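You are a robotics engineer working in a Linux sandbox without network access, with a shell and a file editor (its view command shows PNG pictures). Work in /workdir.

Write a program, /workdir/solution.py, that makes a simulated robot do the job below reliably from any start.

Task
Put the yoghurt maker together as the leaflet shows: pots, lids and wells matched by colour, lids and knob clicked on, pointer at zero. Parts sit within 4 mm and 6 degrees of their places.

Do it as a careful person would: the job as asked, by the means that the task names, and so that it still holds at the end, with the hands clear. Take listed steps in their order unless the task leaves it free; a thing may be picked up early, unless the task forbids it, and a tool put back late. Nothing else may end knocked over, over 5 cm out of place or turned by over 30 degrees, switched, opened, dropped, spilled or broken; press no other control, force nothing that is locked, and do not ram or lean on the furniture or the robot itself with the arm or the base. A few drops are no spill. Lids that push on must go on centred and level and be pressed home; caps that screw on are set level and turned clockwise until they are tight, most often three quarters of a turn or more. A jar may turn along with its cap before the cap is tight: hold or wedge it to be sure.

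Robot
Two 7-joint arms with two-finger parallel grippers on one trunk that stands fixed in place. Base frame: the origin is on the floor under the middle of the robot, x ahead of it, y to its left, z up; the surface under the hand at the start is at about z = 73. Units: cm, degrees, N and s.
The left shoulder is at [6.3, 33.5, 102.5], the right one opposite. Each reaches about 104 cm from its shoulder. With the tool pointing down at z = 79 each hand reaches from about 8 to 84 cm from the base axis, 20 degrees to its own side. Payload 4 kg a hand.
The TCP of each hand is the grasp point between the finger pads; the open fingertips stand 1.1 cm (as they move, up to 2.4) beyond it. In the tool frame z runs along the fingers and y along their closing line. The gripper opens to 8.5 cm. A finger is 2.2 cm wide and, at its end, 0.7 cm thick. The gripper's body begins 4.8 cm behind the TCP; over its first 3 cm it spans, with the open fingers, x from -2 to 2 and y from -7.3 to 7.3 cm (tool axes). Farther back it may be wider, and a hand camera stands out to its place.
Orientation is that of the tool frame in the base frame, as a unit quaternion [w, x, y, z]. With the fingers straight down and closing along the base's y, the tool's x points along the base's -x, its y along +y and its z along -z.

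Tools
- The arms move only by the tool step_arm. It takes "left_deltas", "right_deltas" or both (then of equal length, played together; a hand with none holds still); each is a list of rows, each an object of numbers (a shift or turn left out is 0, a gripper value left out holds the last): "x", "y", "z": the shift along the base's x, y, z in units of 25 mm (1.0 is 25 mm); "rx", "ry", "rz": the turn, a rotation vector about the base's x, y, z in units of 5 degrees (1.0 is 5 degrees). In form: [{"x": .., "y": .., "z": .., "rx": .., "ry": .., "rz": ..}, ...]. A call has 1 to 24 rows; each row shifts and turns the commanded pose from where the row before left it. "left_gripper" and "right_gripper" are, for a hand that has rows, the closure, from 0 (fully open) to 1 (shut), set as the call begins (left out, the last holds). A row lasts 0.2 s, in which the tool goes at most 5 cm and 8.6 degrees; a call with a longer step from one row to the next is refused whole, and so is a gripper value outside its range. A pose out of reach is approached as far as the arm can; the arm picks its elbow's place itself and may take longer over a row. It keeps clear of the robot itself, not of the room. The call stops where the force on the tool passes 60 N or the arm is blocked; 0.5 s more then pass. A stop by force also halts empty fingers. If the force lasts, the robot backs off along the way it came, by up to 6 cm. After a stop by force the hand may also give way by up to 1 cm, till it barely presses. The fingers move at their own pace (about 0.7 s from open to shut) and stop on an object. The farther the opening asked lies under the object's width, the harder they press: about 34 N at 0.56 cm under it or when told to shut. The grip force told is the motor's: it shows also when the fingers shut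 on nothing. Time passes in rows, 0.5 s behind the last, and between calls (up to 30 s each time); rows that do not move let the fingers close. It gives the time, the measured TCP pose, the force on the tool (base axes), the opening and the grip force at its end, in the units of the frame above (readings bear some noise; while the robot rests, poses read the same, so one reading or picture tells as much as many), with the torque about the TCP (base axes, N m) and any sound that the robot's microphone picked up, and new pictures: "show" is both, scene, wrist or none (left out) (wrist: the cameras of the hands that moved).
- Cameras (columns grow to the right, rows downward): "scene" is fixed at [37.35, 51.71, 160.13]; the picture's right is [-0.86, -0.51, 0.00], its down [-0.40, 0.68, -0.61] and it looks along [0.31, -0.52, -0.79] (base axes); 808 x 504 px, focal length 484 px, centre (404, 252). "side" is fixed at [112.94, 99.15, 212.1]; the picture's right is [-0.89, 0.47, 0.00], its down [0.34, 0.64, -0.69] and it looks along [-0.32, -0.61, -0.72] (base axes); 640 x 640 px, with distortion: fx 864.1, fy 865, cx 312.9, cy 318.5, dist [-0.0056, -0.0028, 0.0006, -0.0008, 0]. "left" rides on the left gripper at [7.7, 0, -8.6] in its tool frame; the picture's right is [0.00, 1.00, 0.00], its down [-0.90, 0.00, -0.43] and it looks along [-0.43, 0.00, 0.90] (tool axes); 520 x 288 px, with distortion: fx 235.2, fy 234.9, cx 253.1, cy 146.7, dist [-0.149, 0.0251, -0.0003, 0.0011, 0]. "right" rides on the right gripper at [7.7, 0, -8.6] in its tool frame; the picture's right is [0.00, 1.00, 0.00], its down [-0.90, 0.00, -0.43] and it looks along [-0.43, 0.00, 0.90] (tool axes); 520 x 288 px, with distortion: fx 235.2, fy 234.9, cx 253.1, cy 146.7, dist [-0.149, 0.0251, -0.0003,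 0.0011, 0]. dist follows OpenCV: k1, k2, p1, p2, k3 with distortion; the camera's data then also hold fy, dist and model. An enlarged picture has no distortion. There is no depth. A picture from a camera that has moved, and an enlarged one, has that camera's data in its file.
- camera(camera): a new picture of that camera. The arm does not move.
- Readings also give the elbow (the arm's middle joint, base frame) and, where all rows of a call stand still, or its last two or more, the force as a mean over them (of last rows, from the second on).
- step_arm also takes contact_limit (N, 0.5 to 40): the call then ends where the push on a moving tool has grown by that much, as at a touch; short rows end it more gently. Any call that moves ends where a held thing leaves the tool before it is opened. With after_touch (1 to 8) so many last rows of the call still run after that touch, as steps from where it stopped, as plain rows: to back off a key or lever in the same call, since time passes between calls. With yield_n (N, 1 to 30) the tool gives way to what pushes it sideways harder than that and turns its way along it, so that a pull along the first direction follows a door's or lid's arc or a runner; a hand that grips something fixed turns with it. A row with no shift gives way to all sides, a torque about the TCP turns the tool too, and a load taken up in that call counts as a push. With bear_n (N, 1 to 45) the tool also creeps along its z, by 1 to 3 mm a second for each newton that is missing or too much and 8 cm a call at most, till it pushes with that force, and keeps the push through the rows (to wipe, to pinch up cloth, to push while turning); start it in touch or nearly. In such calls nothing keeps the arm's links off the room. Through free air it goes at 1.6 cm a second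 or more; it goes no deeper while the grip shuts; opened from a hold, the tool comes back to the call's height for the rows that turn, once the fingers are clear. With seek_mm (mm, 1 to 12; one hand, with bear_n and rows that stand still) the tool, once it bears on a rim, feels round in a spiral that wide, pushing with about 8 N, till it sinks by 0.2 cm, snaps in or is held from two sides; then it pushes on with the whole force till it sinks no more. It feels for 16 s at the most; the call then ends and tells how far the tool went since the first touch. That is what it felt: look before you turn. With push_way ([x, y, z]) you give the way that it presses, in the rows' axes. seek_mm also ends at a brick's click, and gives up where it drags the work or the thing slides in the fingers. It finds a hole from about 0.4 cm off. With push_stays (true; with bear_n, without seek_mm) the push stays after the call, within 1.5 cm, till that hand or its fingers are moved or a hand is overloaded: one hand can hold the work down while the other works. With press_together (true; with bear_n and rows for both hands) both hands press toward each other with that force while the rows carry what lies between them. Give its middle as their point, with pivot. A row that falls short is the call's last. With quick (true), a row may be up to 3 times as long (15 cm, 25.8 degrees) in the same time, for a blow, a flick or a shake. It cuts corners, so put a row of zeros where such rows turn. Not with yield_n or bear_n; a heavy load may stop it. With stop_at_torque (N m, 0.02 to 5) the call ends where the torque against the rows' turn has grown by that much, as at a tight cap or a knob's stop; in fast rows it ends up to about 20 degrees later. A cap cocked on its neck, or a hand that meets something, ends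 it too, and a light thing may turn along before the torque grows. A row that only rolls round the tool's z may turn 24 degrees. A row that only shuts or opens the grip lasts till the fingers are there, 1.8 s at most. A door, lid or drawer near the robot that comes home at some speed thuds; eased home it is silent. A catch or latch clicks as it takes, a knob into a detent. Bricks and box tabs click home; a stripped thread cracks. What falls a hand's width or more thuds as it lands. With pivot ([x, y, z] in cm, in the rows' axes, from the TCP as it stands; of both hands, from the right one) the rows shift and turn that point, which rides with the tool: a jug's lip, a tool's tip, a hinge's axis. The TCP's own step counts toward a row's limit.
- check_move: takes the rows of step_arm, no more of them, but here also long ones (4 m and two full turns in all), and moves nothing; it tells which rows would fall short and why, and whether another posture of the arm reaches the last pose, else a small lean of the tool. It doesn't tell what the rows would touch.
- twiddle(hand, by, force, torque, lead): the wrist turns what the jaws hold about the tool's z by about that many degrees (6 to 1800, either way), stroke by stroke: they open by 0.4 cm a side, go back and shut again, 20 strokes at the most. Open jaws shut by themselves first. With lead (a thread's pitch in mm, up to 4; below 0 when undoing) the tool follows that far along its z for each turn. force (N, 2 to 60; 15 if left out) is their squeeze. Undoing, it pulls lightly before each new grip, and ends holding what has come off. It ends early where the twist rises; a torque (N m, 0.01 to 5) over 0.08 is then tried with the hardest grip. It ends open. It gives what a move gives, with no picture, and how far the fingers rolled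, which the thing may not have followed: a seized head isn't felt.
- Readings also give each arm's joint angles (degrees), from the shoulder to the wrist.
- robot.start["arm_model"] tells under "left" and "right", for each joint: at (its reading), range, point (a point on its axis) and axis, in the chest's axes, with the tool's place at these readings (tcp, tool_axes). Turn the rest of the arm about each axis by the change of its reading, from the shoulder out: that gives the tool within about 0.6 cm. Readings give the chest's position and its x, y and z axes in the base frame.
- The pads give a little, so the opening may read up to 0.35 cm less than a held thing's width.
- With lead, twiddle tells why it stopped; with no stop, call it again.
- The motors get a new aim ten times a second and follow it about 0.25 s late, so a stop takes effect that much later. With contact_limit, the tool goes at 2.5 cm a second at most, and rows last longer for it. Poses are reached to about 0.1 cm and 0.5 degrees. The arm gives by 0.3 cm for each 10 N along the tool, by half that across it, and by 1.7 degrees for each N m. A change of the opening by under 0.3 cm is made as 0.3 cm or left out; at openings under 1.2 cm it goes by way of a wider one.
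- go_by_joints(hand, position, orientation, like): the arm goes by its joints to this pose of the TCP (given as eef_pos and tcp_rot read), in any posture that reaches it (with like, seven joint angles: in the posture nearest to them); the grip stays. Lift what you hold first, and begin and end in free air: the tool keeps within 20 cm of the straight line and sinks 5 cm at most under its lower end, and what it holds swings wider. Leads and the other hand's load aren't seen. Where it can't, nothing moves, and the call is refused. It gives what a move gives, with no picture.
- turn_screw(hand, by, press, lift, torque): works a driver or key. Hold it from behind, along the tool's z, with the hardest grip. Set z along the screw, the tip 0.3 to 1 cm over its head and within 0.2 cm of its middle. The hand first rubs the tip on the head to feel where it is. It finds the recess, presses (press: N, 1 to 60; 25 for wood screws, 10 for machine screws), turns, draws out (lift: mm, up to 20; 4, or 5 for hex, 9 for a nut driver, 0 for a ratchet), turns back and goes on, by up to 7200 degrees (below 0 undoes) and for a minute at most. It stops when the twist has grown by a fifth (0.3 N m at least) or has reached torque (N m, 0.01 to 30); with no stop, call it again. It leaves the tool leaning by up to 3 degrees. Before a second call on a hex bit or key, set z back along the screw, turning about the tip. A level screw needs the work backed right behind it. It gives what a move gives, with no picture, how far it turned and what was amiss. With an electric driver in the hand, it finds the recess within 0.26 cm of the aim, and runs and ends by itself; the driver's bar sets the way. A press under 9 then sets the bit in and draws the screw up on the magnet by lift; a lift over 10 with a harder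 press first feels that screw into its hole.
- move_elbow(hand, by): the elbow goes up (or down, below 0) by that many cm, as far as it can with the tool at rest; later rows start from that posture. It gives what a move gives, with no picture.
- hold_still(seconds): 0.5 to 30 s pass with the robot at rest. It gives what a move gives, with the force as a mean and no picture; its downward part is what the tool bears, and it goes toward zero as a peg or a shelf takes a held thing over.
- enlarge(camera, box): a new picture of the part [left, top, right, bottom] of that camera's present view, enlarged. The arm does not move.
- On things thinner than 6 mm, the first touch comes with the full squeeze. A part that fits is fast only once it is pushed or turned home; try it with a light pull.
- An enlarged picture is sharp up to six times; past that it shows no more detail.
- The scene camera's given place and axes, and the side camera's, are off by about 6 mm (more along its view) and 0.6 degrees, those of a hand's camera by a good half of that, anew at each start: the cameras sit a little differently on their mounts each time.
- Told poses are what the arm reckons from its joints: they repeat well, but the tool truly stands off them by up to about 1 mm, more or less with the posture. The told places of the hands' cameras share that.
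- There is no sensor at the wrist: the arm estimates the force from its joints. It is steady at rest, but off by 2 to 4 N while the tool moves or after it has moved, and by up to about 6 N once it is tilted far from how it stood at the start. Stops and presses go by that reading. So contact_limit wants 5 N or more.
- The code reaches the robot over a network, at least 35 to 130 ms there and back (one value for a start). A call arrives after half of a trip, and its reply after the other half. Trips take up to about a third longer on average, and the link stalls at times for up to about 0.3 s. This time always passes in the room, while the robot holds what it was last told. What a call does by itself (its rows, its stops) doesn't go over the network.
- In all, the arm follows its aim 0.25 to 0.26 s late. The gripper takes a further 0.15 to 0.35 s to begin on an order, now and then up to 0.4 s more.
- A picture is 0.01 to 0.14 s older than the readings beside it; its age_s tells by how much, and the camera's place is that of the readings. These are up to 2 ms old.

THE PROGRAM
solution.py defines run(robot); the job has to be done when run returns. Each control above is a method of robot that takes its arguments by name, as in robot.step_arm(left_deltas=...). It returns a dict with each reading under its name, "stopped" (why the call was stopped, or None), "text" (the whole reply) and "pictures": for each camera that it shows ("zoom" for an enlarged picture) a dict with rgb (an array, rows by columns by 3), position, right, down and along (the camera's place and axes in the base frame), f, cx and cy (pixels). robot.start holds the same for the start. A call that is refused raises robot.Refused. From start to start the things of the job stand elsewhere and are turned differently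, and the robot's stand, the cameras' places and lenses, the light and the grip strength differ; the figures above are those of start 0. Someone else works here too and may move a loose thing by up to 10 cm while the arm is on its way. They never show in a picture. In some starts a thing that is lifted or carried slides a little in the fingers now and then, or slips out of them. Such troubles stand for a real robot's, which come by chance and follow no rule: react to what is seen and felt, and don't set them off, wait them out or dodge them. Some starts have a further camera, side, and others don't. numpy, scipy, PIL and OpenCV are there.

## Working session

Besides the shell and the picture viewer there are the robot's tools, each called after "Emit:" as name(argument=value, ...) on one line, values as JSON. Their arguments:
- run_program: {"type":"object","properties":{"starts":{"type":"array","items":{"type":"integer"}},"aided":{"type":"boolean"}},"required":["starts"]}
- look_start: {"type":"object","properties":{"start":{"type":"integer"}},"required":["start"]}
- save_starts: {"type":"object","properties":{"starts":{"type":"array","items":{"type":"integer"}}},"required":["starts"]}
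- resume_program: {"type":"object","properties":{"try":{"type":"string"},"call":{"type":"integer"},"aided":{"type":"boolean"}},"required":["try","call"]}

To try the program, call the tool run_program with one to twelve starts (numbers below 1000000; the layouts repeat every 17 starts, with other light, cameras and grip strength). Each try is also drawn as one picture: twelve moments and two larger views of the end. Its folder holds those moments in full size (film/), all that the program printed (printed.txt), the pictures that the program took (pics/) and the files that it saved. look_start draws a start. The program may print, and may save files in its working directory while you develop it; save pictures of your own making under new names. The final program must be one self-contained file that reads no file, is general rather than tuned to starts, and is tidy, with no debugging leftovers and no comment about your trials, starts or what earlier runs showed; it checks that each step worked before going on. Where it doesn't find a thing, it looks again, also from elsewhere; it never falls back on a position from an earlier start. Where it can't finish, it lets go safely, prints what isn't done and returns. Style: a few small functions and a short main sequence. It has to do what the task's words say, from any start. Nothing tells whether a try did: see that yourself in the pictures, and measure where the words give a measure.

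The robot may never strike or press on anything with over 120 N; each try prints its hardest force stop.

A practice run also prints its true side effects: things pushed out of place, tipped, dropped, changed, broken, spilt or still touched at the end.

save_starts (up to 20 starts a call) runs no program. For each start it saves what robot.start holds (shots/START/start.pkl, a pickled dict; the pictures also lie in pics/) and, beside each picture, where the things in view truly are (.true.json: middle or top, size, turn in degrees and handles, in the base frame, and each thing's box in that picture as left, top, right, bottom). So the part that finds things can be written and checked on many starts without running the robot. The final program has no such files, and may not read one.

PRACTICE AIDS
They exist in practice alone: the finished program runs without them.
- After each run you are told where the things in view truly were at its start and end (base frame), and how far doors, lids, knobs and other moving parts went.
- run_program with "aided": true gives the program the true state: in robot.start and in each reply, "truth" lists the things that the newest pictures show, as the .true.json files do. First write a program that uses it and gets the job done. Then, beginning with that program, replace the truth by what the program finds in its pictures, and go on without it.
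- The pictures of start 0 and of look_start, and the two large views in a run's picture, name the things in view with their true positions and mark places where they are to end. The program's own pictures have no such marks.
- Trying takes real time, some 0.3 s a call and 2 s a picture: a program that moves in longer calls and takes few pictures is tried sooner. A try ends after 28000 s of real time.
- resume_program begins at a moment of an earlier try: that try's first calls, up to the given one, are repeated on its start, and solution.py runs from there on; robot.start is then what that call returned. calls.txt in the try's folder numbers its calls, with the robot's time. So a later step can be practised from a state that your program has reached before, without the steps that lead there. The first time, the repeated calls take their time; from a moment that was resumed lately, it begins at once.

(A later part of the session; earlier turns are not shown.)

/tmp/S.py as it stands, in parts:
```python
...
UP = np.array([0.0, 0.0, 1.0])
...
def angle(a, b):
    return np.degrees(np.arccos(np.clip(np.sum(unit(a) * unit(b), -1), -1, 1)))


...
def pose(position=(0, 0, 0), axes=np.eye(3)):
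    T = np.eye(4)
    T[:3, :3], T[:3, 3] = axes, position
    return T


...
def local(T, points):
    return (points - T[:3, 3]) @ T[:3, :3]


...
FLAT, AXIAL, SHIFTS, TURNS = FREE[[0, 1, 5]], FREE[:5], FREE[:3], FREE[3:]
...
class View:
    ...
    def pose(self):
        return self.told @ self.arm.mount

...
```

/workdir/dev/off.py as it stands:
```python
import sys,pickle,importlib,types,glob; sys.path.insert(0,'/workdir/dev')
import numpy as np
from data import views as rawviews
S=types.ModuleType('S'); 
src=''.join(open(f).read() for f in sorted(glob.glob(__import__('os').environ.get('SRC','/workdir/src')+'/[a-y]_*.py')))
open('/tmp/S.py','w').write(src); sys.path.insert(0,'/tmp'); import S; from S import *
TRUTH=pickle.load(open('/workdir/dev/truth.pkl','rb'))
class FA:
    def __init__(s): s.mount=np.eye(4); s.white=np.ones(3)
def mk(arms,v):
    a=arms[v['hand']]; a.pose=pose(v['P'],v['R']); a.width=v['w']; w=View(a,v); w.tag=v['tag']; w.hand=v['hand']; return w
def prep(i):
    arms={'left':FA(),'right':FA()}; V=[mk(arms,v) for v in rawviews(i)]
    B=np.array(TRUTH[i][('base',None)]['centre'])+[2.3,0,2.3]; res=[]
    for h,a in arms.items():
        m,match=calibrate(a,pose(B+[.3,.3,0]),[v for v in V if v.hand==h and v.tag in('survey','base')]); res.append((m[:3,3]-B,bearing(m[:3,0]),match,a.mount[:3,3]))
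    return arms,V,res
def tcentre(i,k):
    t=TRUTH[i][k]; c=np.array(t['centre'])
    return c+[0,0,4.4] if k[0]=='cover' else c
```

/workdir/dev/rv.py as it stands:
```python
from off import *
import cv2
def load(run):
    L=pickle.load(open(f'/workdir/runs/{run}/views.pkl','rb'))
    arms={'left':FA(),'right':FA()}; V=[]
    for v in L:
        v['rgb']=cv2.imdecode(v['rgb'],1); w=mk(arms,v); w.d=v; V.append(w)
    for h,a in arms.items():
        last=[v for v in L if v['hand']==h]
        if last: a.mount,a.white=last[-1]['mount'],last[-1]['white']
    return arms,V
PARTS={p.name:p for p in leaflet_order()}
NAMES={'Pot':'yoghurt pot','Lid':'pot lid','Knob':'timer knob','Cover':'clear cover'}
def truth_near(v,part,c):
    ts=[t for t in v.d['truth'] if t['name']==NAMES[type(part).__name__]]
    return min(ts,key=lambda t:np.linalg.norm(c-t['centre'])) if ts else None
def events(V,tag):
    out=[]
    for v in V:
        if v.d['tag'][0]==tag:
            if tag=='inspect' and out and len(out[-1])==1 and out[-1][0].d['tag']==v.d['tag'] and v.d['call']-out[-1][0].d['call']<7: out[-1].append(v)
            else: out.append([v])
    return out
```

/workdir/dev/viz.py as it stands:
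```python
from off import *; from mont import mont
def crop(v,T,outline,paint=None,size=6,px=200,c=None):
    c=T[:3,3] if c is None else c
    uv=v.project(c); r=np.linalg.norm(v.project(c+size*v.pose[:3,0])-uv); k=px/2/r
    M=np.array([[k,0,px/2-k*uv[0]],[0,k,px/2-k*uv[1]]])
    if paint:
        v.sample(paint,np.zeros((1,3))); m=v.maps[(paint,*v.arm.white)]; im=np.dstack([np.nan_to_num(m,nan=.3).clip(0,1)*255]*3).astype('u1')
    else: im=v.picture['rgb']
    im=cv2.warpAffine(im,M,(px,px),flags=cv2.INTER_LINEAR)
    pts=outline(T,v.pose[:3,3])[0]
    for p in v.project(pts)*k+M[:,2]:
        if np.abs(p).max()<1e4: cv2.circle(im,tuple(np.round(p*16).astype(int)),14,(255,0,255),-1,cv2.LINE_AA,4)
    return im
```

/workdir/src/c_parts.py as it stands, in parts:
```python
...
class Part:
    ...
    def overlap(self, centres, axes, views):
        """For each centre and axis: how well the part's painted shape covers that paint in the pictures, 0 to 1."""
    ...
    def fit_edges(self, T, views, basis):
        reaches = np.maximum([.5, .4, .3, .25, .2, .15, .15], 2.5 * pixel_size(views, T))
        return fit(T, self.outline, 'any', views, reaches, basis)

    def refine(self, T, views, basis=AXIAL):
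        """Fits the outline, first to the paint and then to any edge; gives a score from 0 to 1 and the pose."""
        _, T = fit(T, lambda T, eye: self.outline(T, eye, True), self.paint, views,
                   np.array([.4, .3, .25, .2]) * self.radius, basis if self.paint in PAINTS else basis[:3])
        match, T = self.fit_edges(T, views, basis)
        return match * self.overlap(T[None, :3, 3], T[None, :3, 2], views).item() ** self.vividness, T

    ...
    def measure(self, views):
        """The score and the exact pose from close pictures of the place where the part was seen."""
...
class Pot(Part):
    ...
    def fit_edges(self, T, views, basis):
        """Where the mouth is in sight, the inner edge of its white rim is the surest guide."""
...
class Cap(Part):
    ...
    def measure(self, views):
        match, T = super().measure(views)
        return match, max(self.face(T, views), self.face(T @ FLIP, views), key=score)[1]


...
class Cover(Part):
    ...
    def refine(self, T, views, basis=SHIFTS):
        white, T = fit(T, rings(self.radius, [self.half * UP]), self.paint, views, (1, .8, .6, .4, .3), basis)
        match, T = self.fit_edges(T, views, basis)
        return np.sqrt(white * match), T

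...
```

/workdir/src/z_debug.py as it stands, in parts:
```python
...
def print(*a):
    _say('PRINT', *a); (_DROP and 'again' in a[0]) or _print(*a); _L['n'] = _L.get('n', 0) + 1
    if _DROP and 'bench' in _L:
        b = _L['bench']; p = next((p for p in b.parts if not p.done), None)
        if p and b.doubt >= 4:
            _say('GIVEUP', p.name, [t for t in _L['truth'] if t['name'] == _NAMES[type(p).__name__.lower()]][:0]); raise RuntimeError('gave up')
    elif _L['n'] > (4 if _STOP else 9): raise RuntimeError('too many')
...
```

Emit:
run_program(starts=[1,3,5,6,7,9,10,12,13,14,15,16], aided=true)

```text
start 1: the program ran to its end; ended at 1381 s after 984 calls; force stops 0; side effects: none; picture: runs/033_start1/film.png
truly, at the start (base frame, cm): yoghurt pot middle [75.3, -18.0, 76.4], turned -150.0 degrees; yoghurt pot middle [61.8, -35.1, 77.9], turned -84.0 degrees; yoghurt pot middle [66.8, -12.6, 77.9], turned 108.0 degrees; yoghurt pot middle [56.5, -14.5, 77.9], turned -90.0 degrees; yoghurt pot middle [56.5, -23.0, 77.9], turned -90.0 degrees; yoghurt pot middle [70.8, -33.1, 77.9], turned -135.0 degrees; clear cover middle [51.1, 44.9, 79.7], turned -80.0 degrees; pot lid middle [50.1, 23.9, 75.2], turned 77.0 degrees; pot lid middle [46.5, -14.5, 75.2], turned -90.0 degrees; pot lid middle [46.5, -23.0, 75.2], turned -90.0 degrees; pot lid middle [58.3, 24.7, 75.2], turned -90.0 degrees; pot lid middle [66.9, 32.3, 75.2], turned -92.0 degrees; pot lid middle [50.8, -35.6, 75.2], turned 64.0 degrees; timer knob middle [43.8, 22.1, 75.4], turned 178.0 degrees; yoghurt maker base middle [56.1, 5.5, 76.7], turned -90.0 degrees; yoghurt maker board middle [55.0, 5.5, 73.7], turned -90.0 degrees
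truly, at the end (base frame, cm): yoghurt pot middle [62.5, 13.4, 80.5], turned -75.0 degrees; yoghurt pot middle [62.5, 5.5, 80.5], turned -50.0 degrees; yoghurt pot middle [62.5, -2.5, 80.5], turned 72.0 degrees; yoghurt pot middle [54.6, 13.5, 80.5], turned -91.0 degrees; yoghurt pot middle [54.7, 5.5, 80.5], turned -90.0 degrees; yoghurt pot middle [54.6, -2.5, 80.5], turned -105.0 degrees; clear cover middle [58.5, 5.5, 82.3], turned -90.0 degrees; pot lid middle [62.5, 13.4, 83.5], turned -28.0 degrees; pot lid middle [62.5, 5.5, 83.5], turned 13.0 degrees; pot lid middle [62.5, -2.5, 83.5], turned -89.0 degrees; pot lid middle [54.6, 13.5, 83.5], turned 161.0 degrees; pot lid middle [54.7, 5.5, 83.5], turned -126.0 degrees; pot lid middle [54.6, -2.5, 83.5], turned 108.0 degrees; timer knob middle [46.9, -2.0, 78.1], turned -90.0 degrees
The yoghurt maker is put together.

start 3: the program ran to its end; ended at 1462 s after 1025 calls; force stops 0; side effects: none; picture: runs/033_start3/film.png
truly, at the start (base frame, cm): yoghurt pot middle [60.5, -23.0, 77.9], turned -90.0 degrees; yoghurt pot middle [50.6, -35.6, 77.9], turned 93.0 degrees; yoghurt pot middle [60.5, -14.5, 77.9], turned -90.0 degrees; yoghurt pot middle [51.5, -14.5, 77.9], turned -90.0 degrees; yoghurt pot middle [51.5, -23.0, 77.9], turned -90.0 degrees; yoghurt pot middle [60.7, -34.8, 77.9], turned -143.0 degrees; clear cover middle [54.3, 48.3, 79.7], turned 106.0 degrees; pot lid middle [44.4, 24.7, 75.2], turned -90.0 degrees; pot lid middle [39.5, -13.7, 75.2], turned 50.0 degrees; pot lid middle [36.9, -23.8, 75.2], turned 33.0 degrees; pot lid middle [53.3, 24.7, 75.2], turned -90.0 degrees; pot lid middle [62.2, 24.7, 75.2], turned -90.0 degrees; pot lid middle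 [39.1, -33.4, 75.2], turned -46.0 degrees; timer knob middle [34.5, 10.4, 75.4], turned -87.0 degrees; yoghurt maker base middle [51.1, 5.5, 76.7], turned -90.0 degrees; yoghurt maker board middle [50.0, 5.5, 73.7], turned -90.0 degrees
truly, at the end (base frame, cm): yoghurt pot middle [57.4, 13.6, 80.5], turned -60.0 degrees; yoghurt pot middle [57.4, 5.5, 80.5], turned 154.0 degrees; yoghurt pot middle [57.5, -2.4, 80.5], turned -90.0 degrees; yoghurt pot middle [49.7, 13.4, 80.5], turned -75.0 degrees; yoghurt pot middle [49.6, 5.6, 80.5], turned -89.0 degrees; yoghurt pot middle [49.7, -2.4, 80.5], turned -113.0 degrees; clear cover middle [53.5, 5.5, 82.3], turned 90.0 degrees; pot lid middle [57.4, 13.6, 83.5], turned -119.0 degrees; pot lid middle [57.4, 5.5, 83.5], turned 36.0 degrees; pot lid middle [57.5, -2.4, 83.5], turned 76.0 degrees; pot lid middle [49.7, 13.4, 83.5], turned 163.0 degrees; pot lid middle [49.6, 5.6, 83.5], turned -179.0 degrees; pot lid middle [49.7, -2.4, 83.5], turned 1.0 degrees; timer knob middle [41.9, -2.0, 78.1], turned -90.0 degrees
The yoghurt maker is put together.

start 5: the program ran to its end; ended at 484 s after 322 calls; force stops 0; side effects: none; picture: runs/033_start5/film.png
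truly, at the start (base frame, cm): yoghurt pot middle [79.2, -21.4, 76.4], turned -12.0 degrees; yoghurt pot middle [59.2, -29.1, 77.9], turned -90.0 degrees; yoghurt pot middle [79.8, -7.2, 76.9], turned 123.0 degrees; yoghurt pot middle [61.5, -9.5, 77.9], turned -90.0 degrees; yoghurt pot middle [59.8, -18.6, 77.9], turned 85.0 degrees; yoghurt pot middle [74.9, -31.2, 77.9], turned 5.0 degrees; clear cover middle [57.0, 47.6, 79.7], turned -10.0 degrees; pot lid middle [54.5, 31.3, 75.2], turned -93.0 degrees; pot lid middle [53.6, -8.5, 75.2], turned 115.0 degrees; pot lid middle [51.5, -18.0, 75.2], turned -90.0 degrees; pot lid middle [63.3, 29.7, 75.2], turned -90.0 degrees; pot lid middle [72.2, 29.7, 75.2], turned -90.0 degrees; pot lid middle [50.5, -30.0, 75.2], turned 50.0 degrees; timer knob middle [45.2, 15.3, 75.4], turned -26.0 degrees; yoghurt maker base middle [61.1, 10.5, 76.7], turned -90.0 degrees; yoghurt maker board middle [60.0, 10.5, 73.7], turned -90.0 degrees
truly, at the end (base frame, cm): yoghurt pot middle [116.4, -43.0, 75.6], turned 160.0 degrees; yoghurt pot middle [67.4, 10.6, 80.5], turned 30.0 degrees; yoghurt pot middle [67.3, 2.6, 80.5], turned 94.0 degrees; yoghurt pot middle [61.5, -9.5, 77.9], turned -90.0 degrees; yoghurt pot middle [59.8, -18.6, 77.9], turned 85.0 degrees; yoghurt pot middle [74.7, -31.6, 77.9], turned 3.0 degrees; clear cover middle [57.0, 47.6, 79.7], turned -10.0 degrees; pot lid middle [54.5, 31.3, 75.2], turned -93.0 degrees; pot lid middle [53.6, -8.5, 75.2], turned 115.0 degrees; pot lid middle [51.5, -18.0, 75.2], turned -90.0 degrees; pot lid middle [63.3, 29.7, 75.2], turned -90.0 degrees; pot lid middle [72.2, 29.7, 75.2], turned -90.0 degrees; pot lid middle [50.5, -30.0, 75.2], turned 50.0 degrees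; timer knob middle [45.2, 15.3, 75.4], turned -26.0 degrees; yoghurt maker base middle [61.1, 10.5, 76.7], turned -90.0 degrees; yoghurt maker board middle [60.0, 10.5, 73.7], turned -90.0 degrees
                                                ^^^^^^^^^^^^^^^^^^^^^^^^^^^^^
RuntimeError: gave up

start 6: the program ran to its end; ended at 1217 s after 876 calls; force stops 0; side effects: yog knob on the floor; picture: runs/033_start6/film.png
truly, at the start (base frame, cm): yoghurt pot middle [64.8, -23.2, 77.9], turned 84.0 degrees; yoghurt pot middle [52.3, -34.9, 77.9], turned 120.0 degrees; yoghurt pot middle [69.5, -8.9, 76.4], turned 53.0 degrees; yoghurt pot middle [51.5, -14.5, 77.9], turned -90.0 degrees; yoghurt pot middle [51.5, -23.0, 77.9], turned -90.0 degrees; yoghurt pot middle [63.0, -32.7, 77.9], turned 46.0 degrees; clear cover middle [51.2, 41.3, 79.7], turned -178.0 degrees; pot lid middle [44.4, 24.7, 75.2], turned -90.0 degrees; pot lid middle [41.5, -14.5, 75.2], turned -90.0 degrees; pot lid middle [41.5, -23.0, 75.2], turned -90.0 degrees; pot lid middle [54.1, 25.9, 75.2], turned -17.0 degrees; pot lid middle [62.2, 24.7, 75.2], turned -90.0 degrees; pot lid middle [43.0, -31.2, 75.2], turned 38.0 degrees; timer knob middle [33.6, 30.1, 75.4], turned 17.0 degrees; yoghurt maker base middle [51.1, 5.5, 76.7], turned -90.0 degrees; yoghurt maker board middle [50.0, 5.5, 73.7], turned -90.0 degrees
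truly, at the end (base frame, cm): yoghurt pot middle [57.4, 13.5, 80.5], turned 104.0 degrees; yoghurt pot middle [57.5, 5.6, 80.5], turned -180.0 degrees; yoghurt pot middle [57.4, -2.5, 80.5], turned 27.0 degrees; yoghurt pot middle [49.7, 13.5, 80.5], turned -75.0 degrees; yoghurt pot middle [49.6, 5.5, 80.5], turned -120.0 degrees; yoghurt pot middle [49.7, -2.5, 80.5], turned 62.0 degrees; clear cover middle [51.3, 41.4, 79.7], turned -178.0 degrees; pot lid middle [57.4, 13.5, 83.5], turned -91.0 degrees; pot lid middle [57.5, 5.6, 83.5], turned -77.0 degrees; pot lid middle [57.4, -2.5, 83.5], turned -31.0 degrees; pot lid middle [49.7, 13.5, 83.5], turned -20.0 degrees; pot lid middle [49.6, 5.5, 83.5], turned -88.0 degrees; pot lid middle [49.7, -2.5, 83.5], turned 83.0 degrees; timer knob middle [-13.2, 87.5, 0.9], turned -58.0 degrees; yoghurt maker base middle [51.1, 5.5, 76.7], turned -90.0 degrees; yoghurt maker board middle [50.0, 5.5, 73.7], turned -90.0 degrees
                                                ^^^^^^^^^^^^^^^^^^^^^^^^^^^^^
RuntimeError: gave up

start 7: the program ran to its end; ended at 1349 s after 952 calls; force stops 0; side effects: none; picture: runs/033_start7/film.png
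truly, at the start (base frame, cm): yoghurt pot middle [64.5, -20.1, 77.9], turned -171.0 degrees; yoghurt pot middle [56.5, -31.5, 77.9], turned -90.0 degrees; yoghurt pot middle [74.9, -17.6, 76.4], turned -177.0 degrees; yoghurt pot middle [55.4, -14.9, 77.9], turned -31.0 degrees; yoghurt pot middle [56.5, -23.0, 77.9], turned -90.0 degrees; yoghurt pot middle [67.0, -35.7, 77.9], turned -145.0 degrees; clear cover middle [52.7, 43.6, 79.7], turned 89.0 degrees; pot lid middle [49.4, 24.7, 75.2], turned -90.0 degrees; pot lid middle [46.5, -14.5, 75.2], turned -90.0 degrees; pot lid middle [46.5, -23.0, 75.2], turned -90.0 degrees; pot lid middle [58.3, 24.7, 75.2], turned -90.0 degrees; pot lid middle [67.2, 24.7, 75.2], turned -90.0 degrees; pot lid middle [47.3, -36.9, 75.2], turned 127.0 degrees; timer knob middle [36.7, 11.2, 74.5], turned -92.0 degrees; yoghurt maker base middle [56.1, 5.5, 76.7], turned -90.0 degrees; yoghurt maker board middle [55.0, 5.5, 73.7], turned -90.0 degrees
truly, at the end (base frame, cm): yoghurt pot middle [62.5, 13.5, 80.5], turned -134.0 degrees; yoghurt pot middle [62.4, 5.5, 80.5], turned -75.0 degrees; yoghurt pot middle [62.5, -2.5, 80.5], turned -132.0 degrees; yoghurt pot middle [54.6, 13.5, 80.5], turned 29.0 degrees; yoghurt pot middle [54.7, 5.5, 80.5], turned -106.0 degrees; yoghurt pot middle [54.7, -2.5, 80.5], turned -130.0 degrees; clear cover middle [58.5, 5.4, 82.3], turned 90.0 degrees; pot lid middle [62.5, 13.5, 83.5], turned -74.0 degrees; pot lid middle [62.4, 5.5, 83.5], turned 0.0 degrees; pot lid middle [62.5, -2.5, 83.5], turned -90.0 degrees; pot lid middle [54.6, 13.5, 83.5], turned -76.0 degrees; pot lid middle [54.7, 5.5, 83.5], turned -178.0 degrees; pot lid middle [54.7, -2.5, 83.5], turned 173.0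 degrees; timer knob middle [46.9, -2.0, 78.1], turned -87.0 degrees
The yoghurt maker is put together.

start 9: the program ran to its end; ended at 1099 s after 761 calls; force stops 0; side effects: none; picture: runs/033_start9/film.png
truly, at the start (base frame, cm): yoghurt pot middle [71.4, -40.6, 76.4], turned -44.0 degrees; yoghurt pot middle [51.5, -46.5, 77.9], turned -90.0 degrees; yoghurt pot middle [69.2, -23.1, 76.4], turned 25.0 degrees; yoghurt pot middle [51.5, -29.5, 77.9], turned -90.0 degrees; yoghurt pot middle [51.5, -38.0, 77.9], turned -90.0 degrees; yoghurt pot middle [60.5, -46.5, 77.9], turned -90.0 degrees; clear cover middle [42.6, 28.3, 79.7], turned -92.0 degrees; pot lid middle [44.4, 9.7, 75.2], turned -90.0 degrees; pot lid middle [41.5, -29.5, 75.2], turned -90.0 degrees; pot lid middle [41.5, -38.0, 75.2], turned -90.0 degrees; pot lid middle [53.3, 9.7, 75.2], turned -90.0 degrees; pot lid middle [62.2, 9.7, 75.2], turned -90.0 degrees; pot lid middle [41.5, -46.5, 75.2], turned -90.0 degrees; timer knob middle [35.9, 5.4, 75.4], turned -15.0 degrees; yoghurt maker base middle [51.1, -9.5, 76.7], turned -90.0 degrees; yoghurt maker board middle [50.0, -9.5, 73.7], turned -90.0 degrees
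truly, at the end (base frame, cm): yoghurt pot middle [57.5, -1.6, 80.5], turned 15.0 degrees; yoghurt pot middle [57.4, -9.5, 80.5], turned 0.0 degrees; yoghurt pot middle [57.5, -17.6, 80.5], turned -35.0 degrees; yoghurt pot middle [49.6, -1.6, 80.5], turned -46.0 degrees; yoghurt pot middle [49.7, -9.5, 80.5], turned 0.0 degrees; yoghurt pot middle [49.5, -17.5, 80.5], turned -59.0 degrees; clear cover middle [53.5, -9.5, 82.3], turned -89.0 degrees; pot lid middle [57.5, -1.6, 83.5], turned -62.0 degrees; pot lid middle [57.4, -9.5, 83.5], turned -44.0 degrees; pot lid middle [57.5, -17.6, 83.5], turned -1.0 degrees; pot lid middle [49.6, -1.6, 83.5], turned -90.0 degrees; pot lid middle [49.7, -9.5, 83.5], turned -74.0 degrees; pot lid middle [49.5, -17.5, 83.5], turned -27.0 degrees; timer knob middle [41.9, -17.0, 78.1], turned -90.0 degrees; yoghurt maker base middle [51.1, -9.5, 76.7], turned -90.0 degrees; yoghurt maker board middle [50.0, -9.5, 73.7], turned -90.0 degrees
The yoghurt maker is put together.

start 10: the program ran to its end; ended at 1388 s after 958 calls; force stops 0; side effects: none; picture: runs/033_start10/film.png
truly, at the start (base frame, cm): yoghurt pot middle [79.8, -20.5, 77.9], turned 28.0 degrees; yoghurt pot middle [66.5, -26.5, 77.9], turned -90.0 degrees; yoghurt pot middle [77.6, -7.4, 77.9], turned 105.0 degrees; yoghurt pot middle [66.5, -9.5, 77.9], turned -90.0 degrees; yoghurt pot middle [68.0, -18.3, 77.9], turned -72.0 degrees; yoghurt pot middle [75.2, -31.3, 77.9], turned 16.0 degrees; clear cover middle [67.1, 53.1, 79.7], turned 139.0 degrees; pot lid middle [56.1, 31.8, 75.2], turned 17.0 degrees; pot lid middle [56.5, -9.5, 75.2], turned -90.0 degrees; pot lid middle [56.5, -18.0, 75.2], turned -90.0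 degrees; pot lid middle [68.1, 31.8, 75.2], turned 66.0 degrees; pot lid middle [78.0, 32.6, 75.2], turned 103.0 degrees; pot lid middle [54.9, -33.3, 74.9], turned 167.0 degrees; timer knob middle [50.3, 22.1, 75.4], turned -24.0 degrees; yoghurt maker base middle [66.1, 10.5, 76.7], turned -90.0 degrees; yoghurt maker board middle [65.0, 10.5, 73.7], turned -90.0 degrees
truly, at the end (base frame, cm): yoghurt pot middle [72.5, 18.6, 80.5], turned 104.0 degrees; yoghurt pot middle [72.5, 10.5, 80.5], turned 15.0 degrees; yoghurt pot middle [72.5, 2.5, 80.5], turned 106.0 degrees; yoghurt pot middle [64.7, 18.5, 80.5], turned -105.0 degrees; yoghurt pot middle [64.7, 10.6, 80.5], turned -3.0 degrees; yoghurt pot middle [64.6, 2.6, 80.5], turned 44.0 degrees; clear cover middle [68.5, 10.6, 82.3], turned 91.0 degrees; pot lid middle [72.5, 18.6, 83.5], turned 33.0 degrees; pot lid middle [72.5, 10.5, 83.5], turned -91.0 degrees; pot lid middle [72.5, 2.5, 83.5], turned -73.0 degrees; pot lid middle [64.7, 18.5, 83.5], turned 4.0 degrees; pot lid middle [64.7, 10.6, 83.5], turned 59.0 degrees; pot lid middle [64.6, 2.6, 83.5], turned -83.0 degrees; timer knob middle [56.9, 3.0, 78.1], turned -90.0 degrees
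The yoghurt maker is put together.

start 12: the program ran to its end; ended at 547 s after 324 calls; force stops 0; side effects: none; picture: runs/033_start12/film.png
truly, at the start (base frame, cm): yoghurt pot middle [81.8, -33.0, 76.4], turned 147.0 degrees; yoghurt pot middle [61.5, -41.5, 77.9], turned -90.0 degrees; yoghurt pot middle [79.2, -22.4, 76.4], turned -68.0 degrees; yoghurt pot middle [61.5, -24.5, 77.9], turned -90.0 degrees; yoghurt pot middle [61.5, -33.0, 77.9], turned -90.0 degrees; yoghurt pot middle [74.3, -41.6, 77.9], turned -46.0 degrees; clear cover middle [60.2, 39.4, 79.6], turned -41.0 degrees; pot lid middle [46.9, 16.5, 75.2], turned 101.0 degrees; pot lid middle [51.5, -24.5, 75.2], turned -90.0 degrees; pot lid middle [51.5, -33.0, 75.2], turned -90.0 degrees; pot lid middle [63.3, 14.7, 75.2], turned -90.0 degrees; pot lid middle [72.2, 14.7, 75.2], turned -90.0 degrees; pot lid middle [51.5, -41.5, 75.2], turned -90.0 degrees; timer knob middle [44.4, -0.2, 75.4], turned 52.0 degrees; yoghurt maker base middle [61.1, -4.5, 76.7], turned -90.0 degrees; yoghurt maker board middle [60.0, -4.5, 73.7], turned -90.0 degrees
truly, at the end (base frame, cm): yoghurt pot middle [82.4, -33.9, 76.4], turned 152.0 degrees; yoghurt pot middle [61.5, -41.5, 77.9], turned -90.0 degrees; yoghurt pot middle [79.4, -26.9, 75.7], turned -6.0 degrees; yoghurt pot middle [61.5, -24.5, 77.9], turned -90.0 degrees; yoghurt pot middle [61.5, -33.0, 77.9], turned -90.0 degrees; yoghurt pot middle [74.3, -41.6, 77.9], turned -46.0 degrees; clear cover middle [60.2, 39.4, 79.6], turned -41.0 degrees; pot lid middle [46.9, 16.5, 75.2], turned 101.0 degrees; pot lid middle [51.5, -24.5, 75.2], turned -90.0 degrees; pot lid middle [51.5, -33.0, 75.2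], turned -90.0 degrees; pot lid middle [63.3, 14.7, 75.2], turned -90.0 degrees; pot lid middle [72.2, 14.7, 75.2], turned -90.0 degrees; pot lid middle [51.5, -41.5, 75.2], turned -90.0 degrees; timer knob middle [44.4, -0.2, 75.4], turned 52.0 degrees; yoghurt maker base middle [61.1, -4.5, 76.7], turned -90.0 degrees; yoghurt maker board middle [60.0, -4.5, 73.7], turned -90.0 degrees
                                                ^^^^^^^^^^^^^^^^^^^^^^^^^^^^^
RuntimeError: gave up

start 13: the program ran to its end; ended at 2088 s after 1371 calls; force stops 0; side effects: none; picture: runs/033_start13/film.png
truly, at the start (base frame, cm): yoghurt pot middle [70.9, -19.1, 77.9], turned 122.0 degrees; yoghurt pot middle [56.5, -31.5, 77.9], turned -90.0 degrees; yoghurt pot middle [74.7, -8.5, 77.0], turned 73.0 degrees; yoghurt pot middle [56.5, -14.5, 77.9], turned -90.0 degrees; yoghurt pot middle [56.7, -21.8, 77.9], turned -18.0 degrees; yoghurt pot middle [65.9, -34.3, 77.9], turned 117.0 degrees; clear cover middle [59.9, 38.5, 79.7], turned -178.0 degrees; pot lid middle [49.4, 24.7, 75.2], turned -90.0 degrees; pot lid middle [46.5, -14.5, 75.2], turned -90.0 degrees; pot lid middle [46.5, -23.0, 75.2], turned -90.0 degrees; pot lid middle [58.3, 24.7, 75.2], turned -90.0 degrees; pot lid middle [67.2, 24.7, 75.2], turned -90.0 degrees; pot lid middle [46.5, -31.5, 75.2], turned -90.0 degrees; timer knob middle [36.6, 15.7, 74.5], turned -91.0 degrees; yoghurt maker base middle [56.1, 5.5, 76.7], turned -90.0 degrees; yoghurt maker board middle [55.0, 5.5, 73.7], turned -90.0 degrees
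truly, at the end (base frame, cm): yoghurt pot middle [63.8, 16.3, 80.5], turned -162.0 degrees; yoghurt pot middle [63.9, 8.3, 80.5], turned -81.0 degrees; yoghurt pot middle [64.0, 0.4, 80.5], turned -48.0 degrees; yoghurt pot middle [56.0, 16.2, 80.5], turned -89.0 degrees; yoghurt pot middle [56.2, 8.2, 80.5], turned -64.0 degrees; yoghurt pot middle [56.3, 0.2, 80.5], turned 75.0 degrees; clear cover middle [60.0, 8.1, 82.3], turned 91.0 degrees; pot lid middle [63.8, 16.3, 83.5], turned -45.0 degrees; pot lid middle [63.9, 8.3, 83.5], turned 6.0 degrees; pot lid middle [64.0, 0.4, 83.5], turned 15.0 degrees; pot lid middle [56.0, 16.2, 83.5], turned -39.0 degrees; pot lid middle [56.2, 8.2, 83.5], turned 44.0 degrees; pot lid middle [56.3, 0.2, 83.5], turned -43.0 degrees; timer knob middle [48.5, 0.7, 78.1], turned -89.0 degrees; yoghurt maker base middle [57.6, 8.3, 76.7], turned -89.0 degrees
The yoghurt maker is put together.

start 14: the program ran to its end; ended at 1493 s after 1052 calls; force stops 0; side effects: none; picture: runs/033_start14/film.png
truly, at the start (base frame, cm): yoghurt pot middle [74.9, -21.8, 77.9], turned -168.0 degrees; yoghurt pot middle [66.5, -31.7, 77.9], turned 98.0 degrees; yoghurt pot middle [73.9, -12.8, 77.9], turned -122.0 degrees; yoghurt pot middle [61.5, -14.5, 77.9], turned -90.0 degrees; yoghurt pot middle [61.5, -23.0, 77.9], turned -90.0 degrees; yoghurt pot middle [75.8, -31.2, 77.9], turned 69.0 degrees; clear cover middle [62.0, 47.2, 79.7], turned 138.0 degrees; pot lid middle [54.4, 24.7, 75.2], turned -90.0 degrees; pot lid middle [47.0, -12.1, 75.2], turned 177.0 degrees; pot lid middle [53.2, -23.2, 75.2], turned 136.0 degrees; pot lid middle [64.2, 23.8, 75.2], turned -19.0 degrees; pot lid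 middle [72.2, 24.7, 75.2], turned -90.0 degrees; pot lid middle [53.1, -32.7, 75.2], turned 44.0 degrees; timer knob middle [42.1, 14.2, 74.5], turned 86.0 degrees; yoghurt maker base middle [61.1, 5.5, 76.7], turned -90.0 degrees; yoghurt maker board middle [60.0, 5.5, 73.7], turned -90.0 degrees
truly, at the end (base frame, cm): yoghurt pot middle [67.5, 13.5, 80.5], turned -73.0 degrees; yoghurt pot middle [67.4, 5.5, 80.5], turned 158.0 degrees; yoghurt pot middle [67.4, -2.5, 80.5], turned -138.0 degrees; yoghurt pot middle [59.6, 13.5, 80.5], turned -75.0 degrees; yoghurt pot middle [59.6, 5.5, 80.5], turned -46.0 degrees; yoghurt pot middle [59.6, -2.5, 80.5], turned 114.0 degrees; clear cover middle [63.5, 5.4, 82.3], turned 91.0 degrees; pot lid middle [67.5, 13.5, 83.5], turned -104.0 degrees; pot lid middle [67.4, 5.5, 83.5], turned -148.0 degrees; pot lid middle [67.4, -2.5, 83.5], turned -135.0 degrees; pot lid middle [59.6, 13.5, 83.5], turned -125.0 degrees; pot lid middle [59.6, 5.5, 83.5], turned -88.0 degrees; pot lid middle [59.6, -2.5, 83.5], turned 100.0 degrees; timer knob middle [51.9, -2.0, 78.1], turned -90.0 degrees
The yoghurt maker is put together.

start 15: the program ran to its end; ended at 1423 s after 1011 calls; force stops 0; side effects: none; picture: runs/033_start15/film.png
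truly, at the start (base frame, cm): yoghurt pot middle [73.2, -19.1, 75.7], turned 89.0 degrees; yoghurt pot middle [51.5, -29.8, 77.9], turned 19.0 degrees; yoghurt pot middle [65.2, -8.5, 77.9], turned 62.0 degrees; yoghurt pot middle [51.5, -9.5, 77.9], turned -90.0 degrees; yoghurt pot middle [51.5, -18.0, 77.9], turned -90.0 degrees; yoghurt pot middle [65.3, -26.5, 77.9], turned 179.0 degrees; clear cover middle [49.7, 51.8, 79.7], turned -5.0 degrees; pot lid middle [44.4, 29.7, 75.2], turned -90.0 degrees; pot lid middle [41.5, -9.5, 75.2], turned -90.0 degrees; pot lid middle [39.0, -20.1, 75.2], turned -107.0 degrees; pot lid middle [53.3, 29.7, 75.2], turned -90.0 degrees; pot lid middle [57.6, 37.6, 75.2], turned -179.0 degrees; pot lid middle [41.6, -29.9, 75.2], turned 14.0 degrees; timer knob middle [34.6, 29.7, 75.4], turned -61.0 degrees; yoghurt maker base middle [51.1, 10.5, 76.7], turned -90.0 degrees; yoghurt maker board middle [50.0, 10.5, 73.7], turned -90.0 degrees
truly, at the end (base frame, cm): yoghurt pot middle [57.5, 18.4, 80.5], turned 75.0 degrees; yoghurt pot middle [57.4, 10.4, 80.5], turned 138.0 degrees; yoghurt pot middle [57.4, 2.5, 80.5], turned 61.0 degrees; yoghurt pot middle [49.6, 18.4, 80.5], turned -107.0 degrees; yoghurt pot middle [49.6, 10.4, 80.5], turned -85.0 degrees; yoghurt pot middle [49.6, 2.4, 80.5], turned -150.0 degrees; clear cover middle [53.4, 10.4, 82.3], turned -90.0 degrees; pot lid middle [57.5, 18.4, 83.5], turned -119.0 degrees; pot lid middle [57.4, 10.4, 83.5], turned -102.0 degrees; pot lid middle [57.4, 2.5, 83.5], turned -36.0 degrees; pot lid middle [49.6, 18.4, 83.5], turned 167.0 degrees; pot lid middle [49.6, 10.4, 83.5], turned 66.0 degrees; pot lid middle [49.6, 2.4, 83.5], turned -29.0 degrees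; timer knob middle [41.9, 3.0, 78.1], turned -91.0 degrees; yoghurt maker base middle [51.1, 10.5, 76.7], turned -90.0 degrees; yoghurt maker board middle [50.0, 10.5, 73.7], turned -90.0 degrees
The yoghurt maker is put together.

start 16: the program ran to its end; ended at 1484 s after 1054 calls; force stops 0; side effects: none; picture: runs/033_start16/film.png
truly, at the start (base frame, cm): yoghurt pot middle [69.8, -27.7, 77.0], turned -127.0 degrees; yoghurt pot middle [51.5, -31.5, 77.9], turned -90.0 degrees; yoghurt pot middle [60.9, -18.1, 77.9], turned 140.0 degrees; yoghurt pot middle [51.5, -14.5, 77.9], turned -90.0 degrees; yoghurt pot middle [51.5, -23.0, 77.9], turned -90.0 degrees; yoghurt pot middle [61.7, -37.4, 77.9], turned 15.0 degrees; clear cover middle [50.1, 47.2, 79.7], turned 38.0 degrees; pot lid middle [44.8, 27.0, 75.2], turned 99.0 degrees; pot lid middle [41.5, -14.5, 75.2], turned -90.0 degrees; pot lid middle [41.5, -23.0, 75.2], turned -90.0 degrees; pot lid middle [53.3, 24.7, 75.2], turned -90.0 degrees; pot lid middle [63.9, 26.8, 75.2], turned -125.0 degrees; pot lid middle [42.5, -36.7, 75.2], turned -160.0 degrees; timer knob middle [34.6, 21.9, 75.4], turned 85.0 degrees; yoghurt maker base middle [51.1, 5.5, 76.7], turned -90.0 degrees; yoghurt maker board middle [50.0, 5.5, 73.7], turned -90.0 degrees
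truly, at the end (base frame, cm): yoghurt pot middle [57.5, 13.5, 80.5], turned -67.0 degrees; yoghurt pot middle [57.5, 5.6, 80.5], turned -75.0 degrees; yoghurt pot middle [57.5, -2.4, 80.5], turned 155.0 degrees; yoghurt pot middle [49.6, 13.6, 80.5], turned -76.0 degrees; yoghurt pot middle [49.7, 5.5, 80.5], turned -89.0 degrees; yoghurt pot middle [49.7, -2.4, 80.5], turned 1.0 degrees; clear cover middle [53.4, 5.7, 82.3], turned -90.0 degrees; pot lid middle [57.5, 13.5, 83.5], turned 23.0 degrees; pot lid middle [57.5, 5.6, 83.5], turned -15.0 degrees; pot lid middle [57.5, -2.4, 83.5], turned -31.0 degrees; pot lid middle [49.6, 13.6, 83.5], turned 161.0 degrees; pot lid middle [49.7, 5.5, 83.5], turned -136.0 degrees; pot lid middle [49.7, -2.4, 83.5], turned -112.0 degrees; timer knob middle [41.9, -2.0, 78.1], turned -91.0 degrees
The yoghurt maker is put together.
```

```bash
cd /workdir; for d in runs/033*; do echo -n "${d#runs/033_}: "; grep -E "DROP|\] PRINT|\] drag|\] set_aside" $d/log.txt | grep -v slipped | sed -E 's/^\[ *([0-9]+) +[0-9]+\] //; s/DROP ([a-z ]+) \[.*/D:\1/; s/PRINT The yoghurt maker is//; s/PRINT [a-z ]+: (.*); looking again/(\1)/; s/set_aside.*/S/; s/drag.*/DRAG/' | tr '\n' ' ' | cut -c1-700; echo; done
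```

```text
start1: D:green pot D:yellow pot D:red pot D:red lid D:blue pot D:purple lid D:orange lid D:cover  put together. 

start10: D:green pot D:purple pot D:orange pot D:purple lid S S D:blue lid D:cover  put together. 

start12: D:green pot DRAG (the fingers find no room around it) DRAG (the fingers find no room around it) DRAG (the fingers find no room around it) DRAG (the fingers find no room around it) 

start13: D:green pot S S S D:yellow pot (it has moved) D:red lid DRAG (the fingers find no room around it) DRAG (the fingers find no room around it) D:orange pot D:orange lid S D:knob D:cover  put together. 

start14: D:red pot D:yellow lid D:purple pot S S (it has moved) D:purple lid S D:knob D:cover  put together. 

start15: S S D:red pot D:red lid (it has moved) D:blue pot D:purple lid D:knob D:cover  put together. 

start16: DRAG (the fingertips do not get at it) (it has moved) D:red lid D:purple pot D:orange pot D:purple lid D:knob D:cover (it is not in sight)  put together. 

start3: D:green pot D:green lid D:yellow lid (it has moved) D:orange pot D:orange lid D:blue lid D:knob D:cover  put together. 

start5: D:red pot (it is not in sight) (it is not in sight) (it is not in sight) (it is not in sight) 

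start6: D:green pot D:red pot D:red lid D:orange pot D:knob (it is not in sight) (it is not in sight) (it is not in sight) (it is not in sight) 

start7: D:green pot D:red pot D:orange lid D:blue lid S S D:knob D:cover  put together. 

start9: D:red lid D:orange lid D:knob D:cover  put together. 
```

```bash
cd /workdir && sed -n 2,22p runs/033_start16/log.txt | cut -c1-230; echo; sed -n 3,40p runs/033_start12/log.txt | grep -v survey | cut -c1-200; echo; grep -n -A32 "DROP red lid" runs/033_start13/log.txt | sed -E 's/survey .*(maker .*) best.*/survey \1/' | cut -c1-200
```

```text
[ 87    96] survey  green pot ([60.8, -17.9, 78.3], 2); yellow pot ([51.5, -31.4, 78.0], 3); red pot ([69.7, -27.6, 76.6], 20); green lid ([41.5, -22.9, 75.3], 1); yellow lid ([41.5, -14.4, 75.3], 1); red lid ([44.8, 27.1, 75.2], 
[ 96   136] inspect green pot at [60.9, -18.0, 77.9] err [0.04, 0.11, 0.0] tilt 0.0/0 seat  best 0.59 cpu 0.6
[ 96   136] drag green pot RAISED Setback('the fingertips do not get at it') best 0.00
[ 96   136] PRINT green pot: the fingertips do not get at it; looking again
[131   170] survey  green pot ([61.0, -18.0, 78.2], 3); yellow pot ([51.5, -31.4, 78.2], 2); red pot ([69.7, -27.6, 76.6], 20); green lid ([41.5, -22.9, 75.3], 1); yellow lid ([41.5, -14.4, 75.3], 1); red lid ([44.8, 27.1, 75.1], 
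[139   206] inspect green pot at [60.9, -18.1, 77.9] err [0.04, 0.05, 0.0] tilt 0.0/0 seat  best 0.65 cpu 0.6
[139   206] plan green pot right direct lean [-0.0, 0.0] yaw 15 cpu 0.7
[150   227] pick green pot at [60.9, -18.1, 77.9] err [0.04, 0.05, 0.0] tilt 0.0/0 w 5.19 shift [-0.04, 0.06] best 0.86 cpu 0.1
[155   237]       right {'contact_limit': 8} [57.47, -2.41, 82.1] w 5.19 F [-1.0, -0.0, -0.0] [] the force on the tool changed by as much
[157   239] seat green pot [0.01, 0.0, -0.01] clicked False best 0.00 cpu 0.0
[164   246] inspect green pot at [57.5, -2.4, 80.6] err [-0.03, 0.04, 0.08] tilt 0.0/0 seat [0.05, 0.08, 0.08] best 0.61 cpu 0.7
[171   254] inspect yellow pot at [51.6, -31.4, 77.9] err [0.05, 0.1, 0.0] tilt 0.0/0 seat  best 0.66 cpu 0.8
[171   254] plan yellow pot right direct lean [-0.0, 0.0] yaw 45 cpu 0.4
[179   267] pick yellow pot at [51.6, -31.4, 77.9] err [0.05, 0.1, 0.0] tilt 0.0/0 w 5.28 shift [-0.08, -0.01] best 0.80 cpu 0.1
[186   280]       right {'contact_limit': 8} [57.48, 5.64, 82.11] w 5.28 F [-0.0, 0.0, -0.0] [] the force on the tool changed by as much
[188   282] seat yellow pot [0.07, 0.09, -0.01] clicked False best 0.00 cpu 0.0
[195   289] inspect yellow pot at [57.5, 5.7, 80.6] err [-0.0, 0.06, 0.07] tilt 0.0/0 seat [0.08, 0.1, 0.07] best 0.76 cpu 0.7
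[202   298] inspect red pot at [69.8, -27.6, 77.0] err [0.04, 0.11, 0.03] tilt 18.8/19 seat  best 0.74 cpu 0.5
[202   298] plan red pot right direct lean [1.0, -0.0] yaw -4 cpu 0.3
[208   310] pick red pot at [69.8, -27.6, 77.0] err [0.04, 0.11, 0.03] tilt 18.8/19 w 5.19 shift [0.02, -0.02] best 0.90 cpu 0.1
[216   325]       right {'contact_limit': 8} [57.38, 13.47, 82.28] w 5.16 F [0.0, -1.0, 1.0] [] the force on the tool changed by as much

[104   145] inspect green pot at [79.3, -22.2, 76.4] err [0.05, 0.25, 0.0] tilt 0.0/0 seat  best 0.58 cpu 0.6
[104   145] plan green pot right direct lean [20.0, -0.0] yaw 0 cpu 0.4
[110   157] pick green pot at [79.3, -22.2, 76.4] err [0.05, 0.25, 0.0] tilt 0.0/0 w 5.24 shift [-0.01, -0.04] best 0.85 cpu 0.1
[111   157] DROP green pot [79.23, -22.27, 89.15] 0
[111   163] seat green pot RAISED Setback('it slipped out of the fingers') best 0.00
[111   163] PRINT green pot: it slipped out of the fingers; looking again
[156   231] inspect green pot at [79.4, -28.0, 76.2] err [0.14, 0.18, -0.03] tilt 80.8/79 seat  best 0.50 cpu 0.6
[162   249]       right {'contact_limit': 8} [80.56, -28.99, 81.17] w 0.0 F [1.0, -1.0, 2.0] [] the force on the tool changed by as much
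[163   253]       right {'bear_n': 6} [78.43, -25.12, 81.38] w 0.0 F [1.0, -0.0, 5.0] [] 
[164   256] drag green pot  best 0.00 cpu 0.1
[164   256] PRINT green pot: the fingers find no room around it; looking again
[212   333] inspect green pot at [79.6, -28.1, 76.1] err [0.12, 0.19, -0.01] tilt 81.3/81 seat  best 0.56 cpu 0.7
[217   349]       right {'contact_limit': 8} [80.89, -29.3, 81.0] w 0.0 F [0.0, -0.0, 1.0] [] the force on the tool changed by as much
[218   353]       right {'bear_n': 6} [78.81, -25.35, 81.28] w 0.0 F [0.0, -4.0, 5.0] [] 
[219   355] drag green pot  best 0.00 cpu 0.1
[219   355] PRINT green pot: the fingers find no room around it; looking again
[264   430] inspect green pot at [79.9, -28.2, 76.0] err [0.14, 0.22, -0.03] tilt 83.9/83 seat  best 0.51 cpu 0.4
[270   449]       right {'contact_limit': 8} [80.64, -29.38, 80.62] w 0.0 F [1.0, -2.0, -0.0] [] the force on the tool changed by as much
[271   453]       right {'bear_n': 6} [78.57, -25.51, 81.27] w 0.0 F [1.0, -2.0, 6.0] [] 
[272   454] drag green pot  best 0.00 cpu 0.0
[272   454] PRINT green pot: the fingers find no room around it; looking again
[315   524] inspect green pot at [79.9, -27.5, 75.6] err [0.06, 0.19, 0.0] tilt 91.9/91 seat  best 0.50 cpu 0.5
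[320   541]       right {'contact_limit': 8} [80.82, -28.49, 80.68] w 0.0 F [2.0, -1.0, 1.0] [] the force on the tool changed by as much
[321   545]       right {'bear_n': 6} [78.7, -24.83, 80.69] w 0.0 F [0.0, -5.0, 5.0] [] 
[322   547] drag green pot  best 0.00 cpu 0.0
[322   547] PRINT green pot: the fingers find no room around it; looking again
[322   547] GIVEUP green pot []
[322   547] Traceback (most recent call last):
  File "solution.py", line 1103, in run
    advance(bench, part)
    ~~~~~~~^^^^^^^^^^^^^
  File "solution.py", line 1220, in advance
    _adv(bench, part)
    ~~~~^^^^^^^^^^^^^

85:[581   945] DROP red lid [49.45, 24.63, 88.93] 1
86-[581   950] seat red lid RAISED Setback('it slipped out of the fingers') best 0.00
87-[581   950] PRINT red lid: it slipped out of the fingers; looking again
88-[617   986] survey maker [58.44, 5.45, 79.0]
89-[626  1013] inspect red lid at [49.4, 24.5, 75.2] err [-0.05, -0.0, 0.0] tilt 0.0/0 seat  best 0.52 cpu 0.5
90-[626  1013] plan red lid left direct lean [0.0, 0.0] yaw -91 cpu 0.4
91-[635  1029] pick red lid at [49.4, 24.5, 75.2] err [-0.05, -0.0, 0.0] tilt 0.0/0 w 5.68 shift [0.04, 0.04] best 0.72 cpu 0.1
92-[640  1038]       left {'contact_limit': 8} [62.45, 13.46, 85.23] w 5.68 F [-0.0, -0.0, 0.0] [] the force on the tool changed by as much
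93-[641  1040]       left {'bear_n': 25} [62.47, 13.38, 85.05] w 5.68 F [-6.0, 2.0, 23.0] ['heard: snap'] 
94-[643  1043] seat red lid [0.13, -0.07, -0.05] clicked True best 0.00 cpu 0.0
95-[651  1051] inspect red lid at [62.4, 13.4, 83.5] err [0.03, 0.0, -0.01] tilt 0.0/0 seat [0.08, -0.05, -0.01] best 0.51 cpu 0.5
96-[660  1062] inspect purple pot at [65.8, -34.4, 77.9] err [-0.05, -0.06, 0.0] tilt 0.0/0 seat  best 0.68 cpu 0.7
97-[660  1062] plan purple pot right direct lean [-0.0, 0.0] yaw 0 cpu 0.6
98-[667  1076] pick purple pot at [65.8, -34.4, 77.9] err [-0.05, -0.06, 0.0] tilt 0.0/0 w 5.15 shift [-0.01, 0.02] best 0.92 cpu 0.1
99-[672  1086]       right {'contact_limit': 8} [54.6, -2.58, 82.13] w 5.15 F [0.0, -1.0, -2.0] [] the force on the tool changed by as much
100-[674  1089] seat purple pot [0.06, -0.02, -0.01] clicked False best 0.00 cpu 0.0
101-[682  1098] inspect purple pot at [55.2, -1.5, 80.1] err [0.49, 1.01, -0.42] tilt 19.9/0 seat [0.65, 1.06, -0.42] best 0.31 cpu 0.7
102-[687  1114]       right {'contact_limit': 8} [54.6, -2.62, 82.1] w 0.0 F [-0.0, -1.0, -0.0] [] the force on the tool changed by as much
103-[688  1118]       right {'bear_n': 6} [56.55, 0.15, 82.43] w 0.0 F [-10.0, -19.0, 8.0] [] 
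104-[689  1119] drag purple pot  best 0.00 cpu 0.1
105-[689  1119] PRINT purple pot: the fingers find no room around it; looking again
106-[725  1152] survey maker [59.48, 7.05, 79.0]
107-[732  1172] inspect purple pot at [56.0, -0.4, 81.0] err [-0.01, -0.04, 0.01] tilt 14.7/15 seat [0.35, 0.54, 0.51] best 0.53 cpu 0.5
108-[738  1191]       left {'bear_n': 6} [56.49, 0.25, 82.36] w 0.0 F [-13.0, -21.0, 7.0] [] 
109-[739  1192] drag purple pot  best 0.00 cpu 0.1
110-[739  1192] PRINT purple pot: the fingers find no room around it; looking again
111-[775  1229] survey maker [59.99, 8.24, 79.0]
112-[783  1256] inspect purple pot at [56.5, 0.7, 81.0] err [-0.01, -0.02, 0.01] tilt 12.5/13 seat [0.3, 0.48, 0.51] best 0.62 cpu 0.6
113-[783  1256] plan purple pot right direct lean [1.0, -4.0] yaw 45 cpu 0.6
114-[790  1268] pick purple pot at [56.5, 0.7, 81.0] err [-0.01, -0.02, 0.01] tilt 12.5/13 w 5.12 shift [0.03, 0.01] best 0.75 cpu 0.1
115-[797  1280]       right {'contact_limit': 8} [56.29, 0.21, 82.15] w 5.12 F [0.0, -1.0, -2.0] [] the force on the tool changed by as much
116-[799  1283] seat purple pot [0.06, 0.02, 0.03] clicked False best 0.00 cpu 0.0
117-[807  1292] inspect purple pot at [56.3, 0.1, 80.5] err [-0.04, -0.1, 0.04] tilt 0.0/0 seat [0.07, -0.1, 0.04] best 0.56 cpu 0.7
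```

```bash
cd /workdir/dev && export OMP_NUM_THREADS=1; sed -n 2p ../runs/033_start16/log.txt | cut -c230-700; cat > /tmp/v.py <<'E'
import sys; sys.path.insert(0,'/workdir/dev')
from rv import *
from viz import crop
from PIL import Image
ims=[]
arms,V=load('033_start13')
ev=[e for e in events(V,'inspect') if e[0].d['tag'][1]=='purple pot' and 674<e[0].d['call']<684][0]
p=PARTS['purple pot']; p.pose=ev[0].d['poses']['purple pot']; m,T=p.measure(ev); print(m,T[:3,3], p.refine(p.pose,ev)[0],p.refine(p.pose,ev)[1][:3,3], p.fit_edges(p.pose,ev,AXIAL)[0], p.overlap(p.pose[None,:3,3],p.pose[None,:3,2],ev))
for v in ev:
    print(v.d['P'],v.hand, angle(local(p.pose,v.pose[:3,3]),UP))
    ims+=[crop(v,T,p.outline,px=300,size=6.5,c=p.pose[:3,3]),crop(v,p.pose,p.outline,px=300,size=6.5),crop(v,p.pose,p.outline,'purple',px=300,size=6.5)]
arms,V=load('033_start12')
E=[e for e in events(V,'inspect') if e[0].d['call']>140]
p=PARTS['green pot']
for ev in (E[0],E[1],E[3]):
    for v in ev: ims.append(crop(v,ev[0].d['poses']['green pot'],lambda T,e:(np.zeros((1,3)),),px=300,size=7))
Image.fromarray(np.vstack([np.hstack(ims[:6]),np.hstack(ims[6:])])).save('/tmp/m.png')
E
python /tmp/v.py
```

```text
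 2); purple pot ([61.6, -37.1, 77.8], 2); orange pot ([51.5, -23.0, 78.2], 3); blue pot ([51.5, -14.2, 78.3], 3); purple lid ([42.6, -36.6, 75.3], 1); orange lid ([63.9, 26.9, 75.2], 1); blue lid ([53.3, 24.7, 75.2], 1); knob ([34.6, 21.9, 75.5], 2); cover ([62.0, -12.9, 90.6], 1) maker [53.52, 5.56, 79.0] best 0.71 cpu 38.7
0.3443200997936209 [55.18966017 -1.49466705 80.07970474] 0.31432009979362086 [55.18966017 -1.49466705 80.07970474] 0.6316647529602051 [[0.4300536]]
[50.79  2.13 95.12] right 26.36027822648549
[ 52.15 -11.08  93.81] right 23.47709646040085
```

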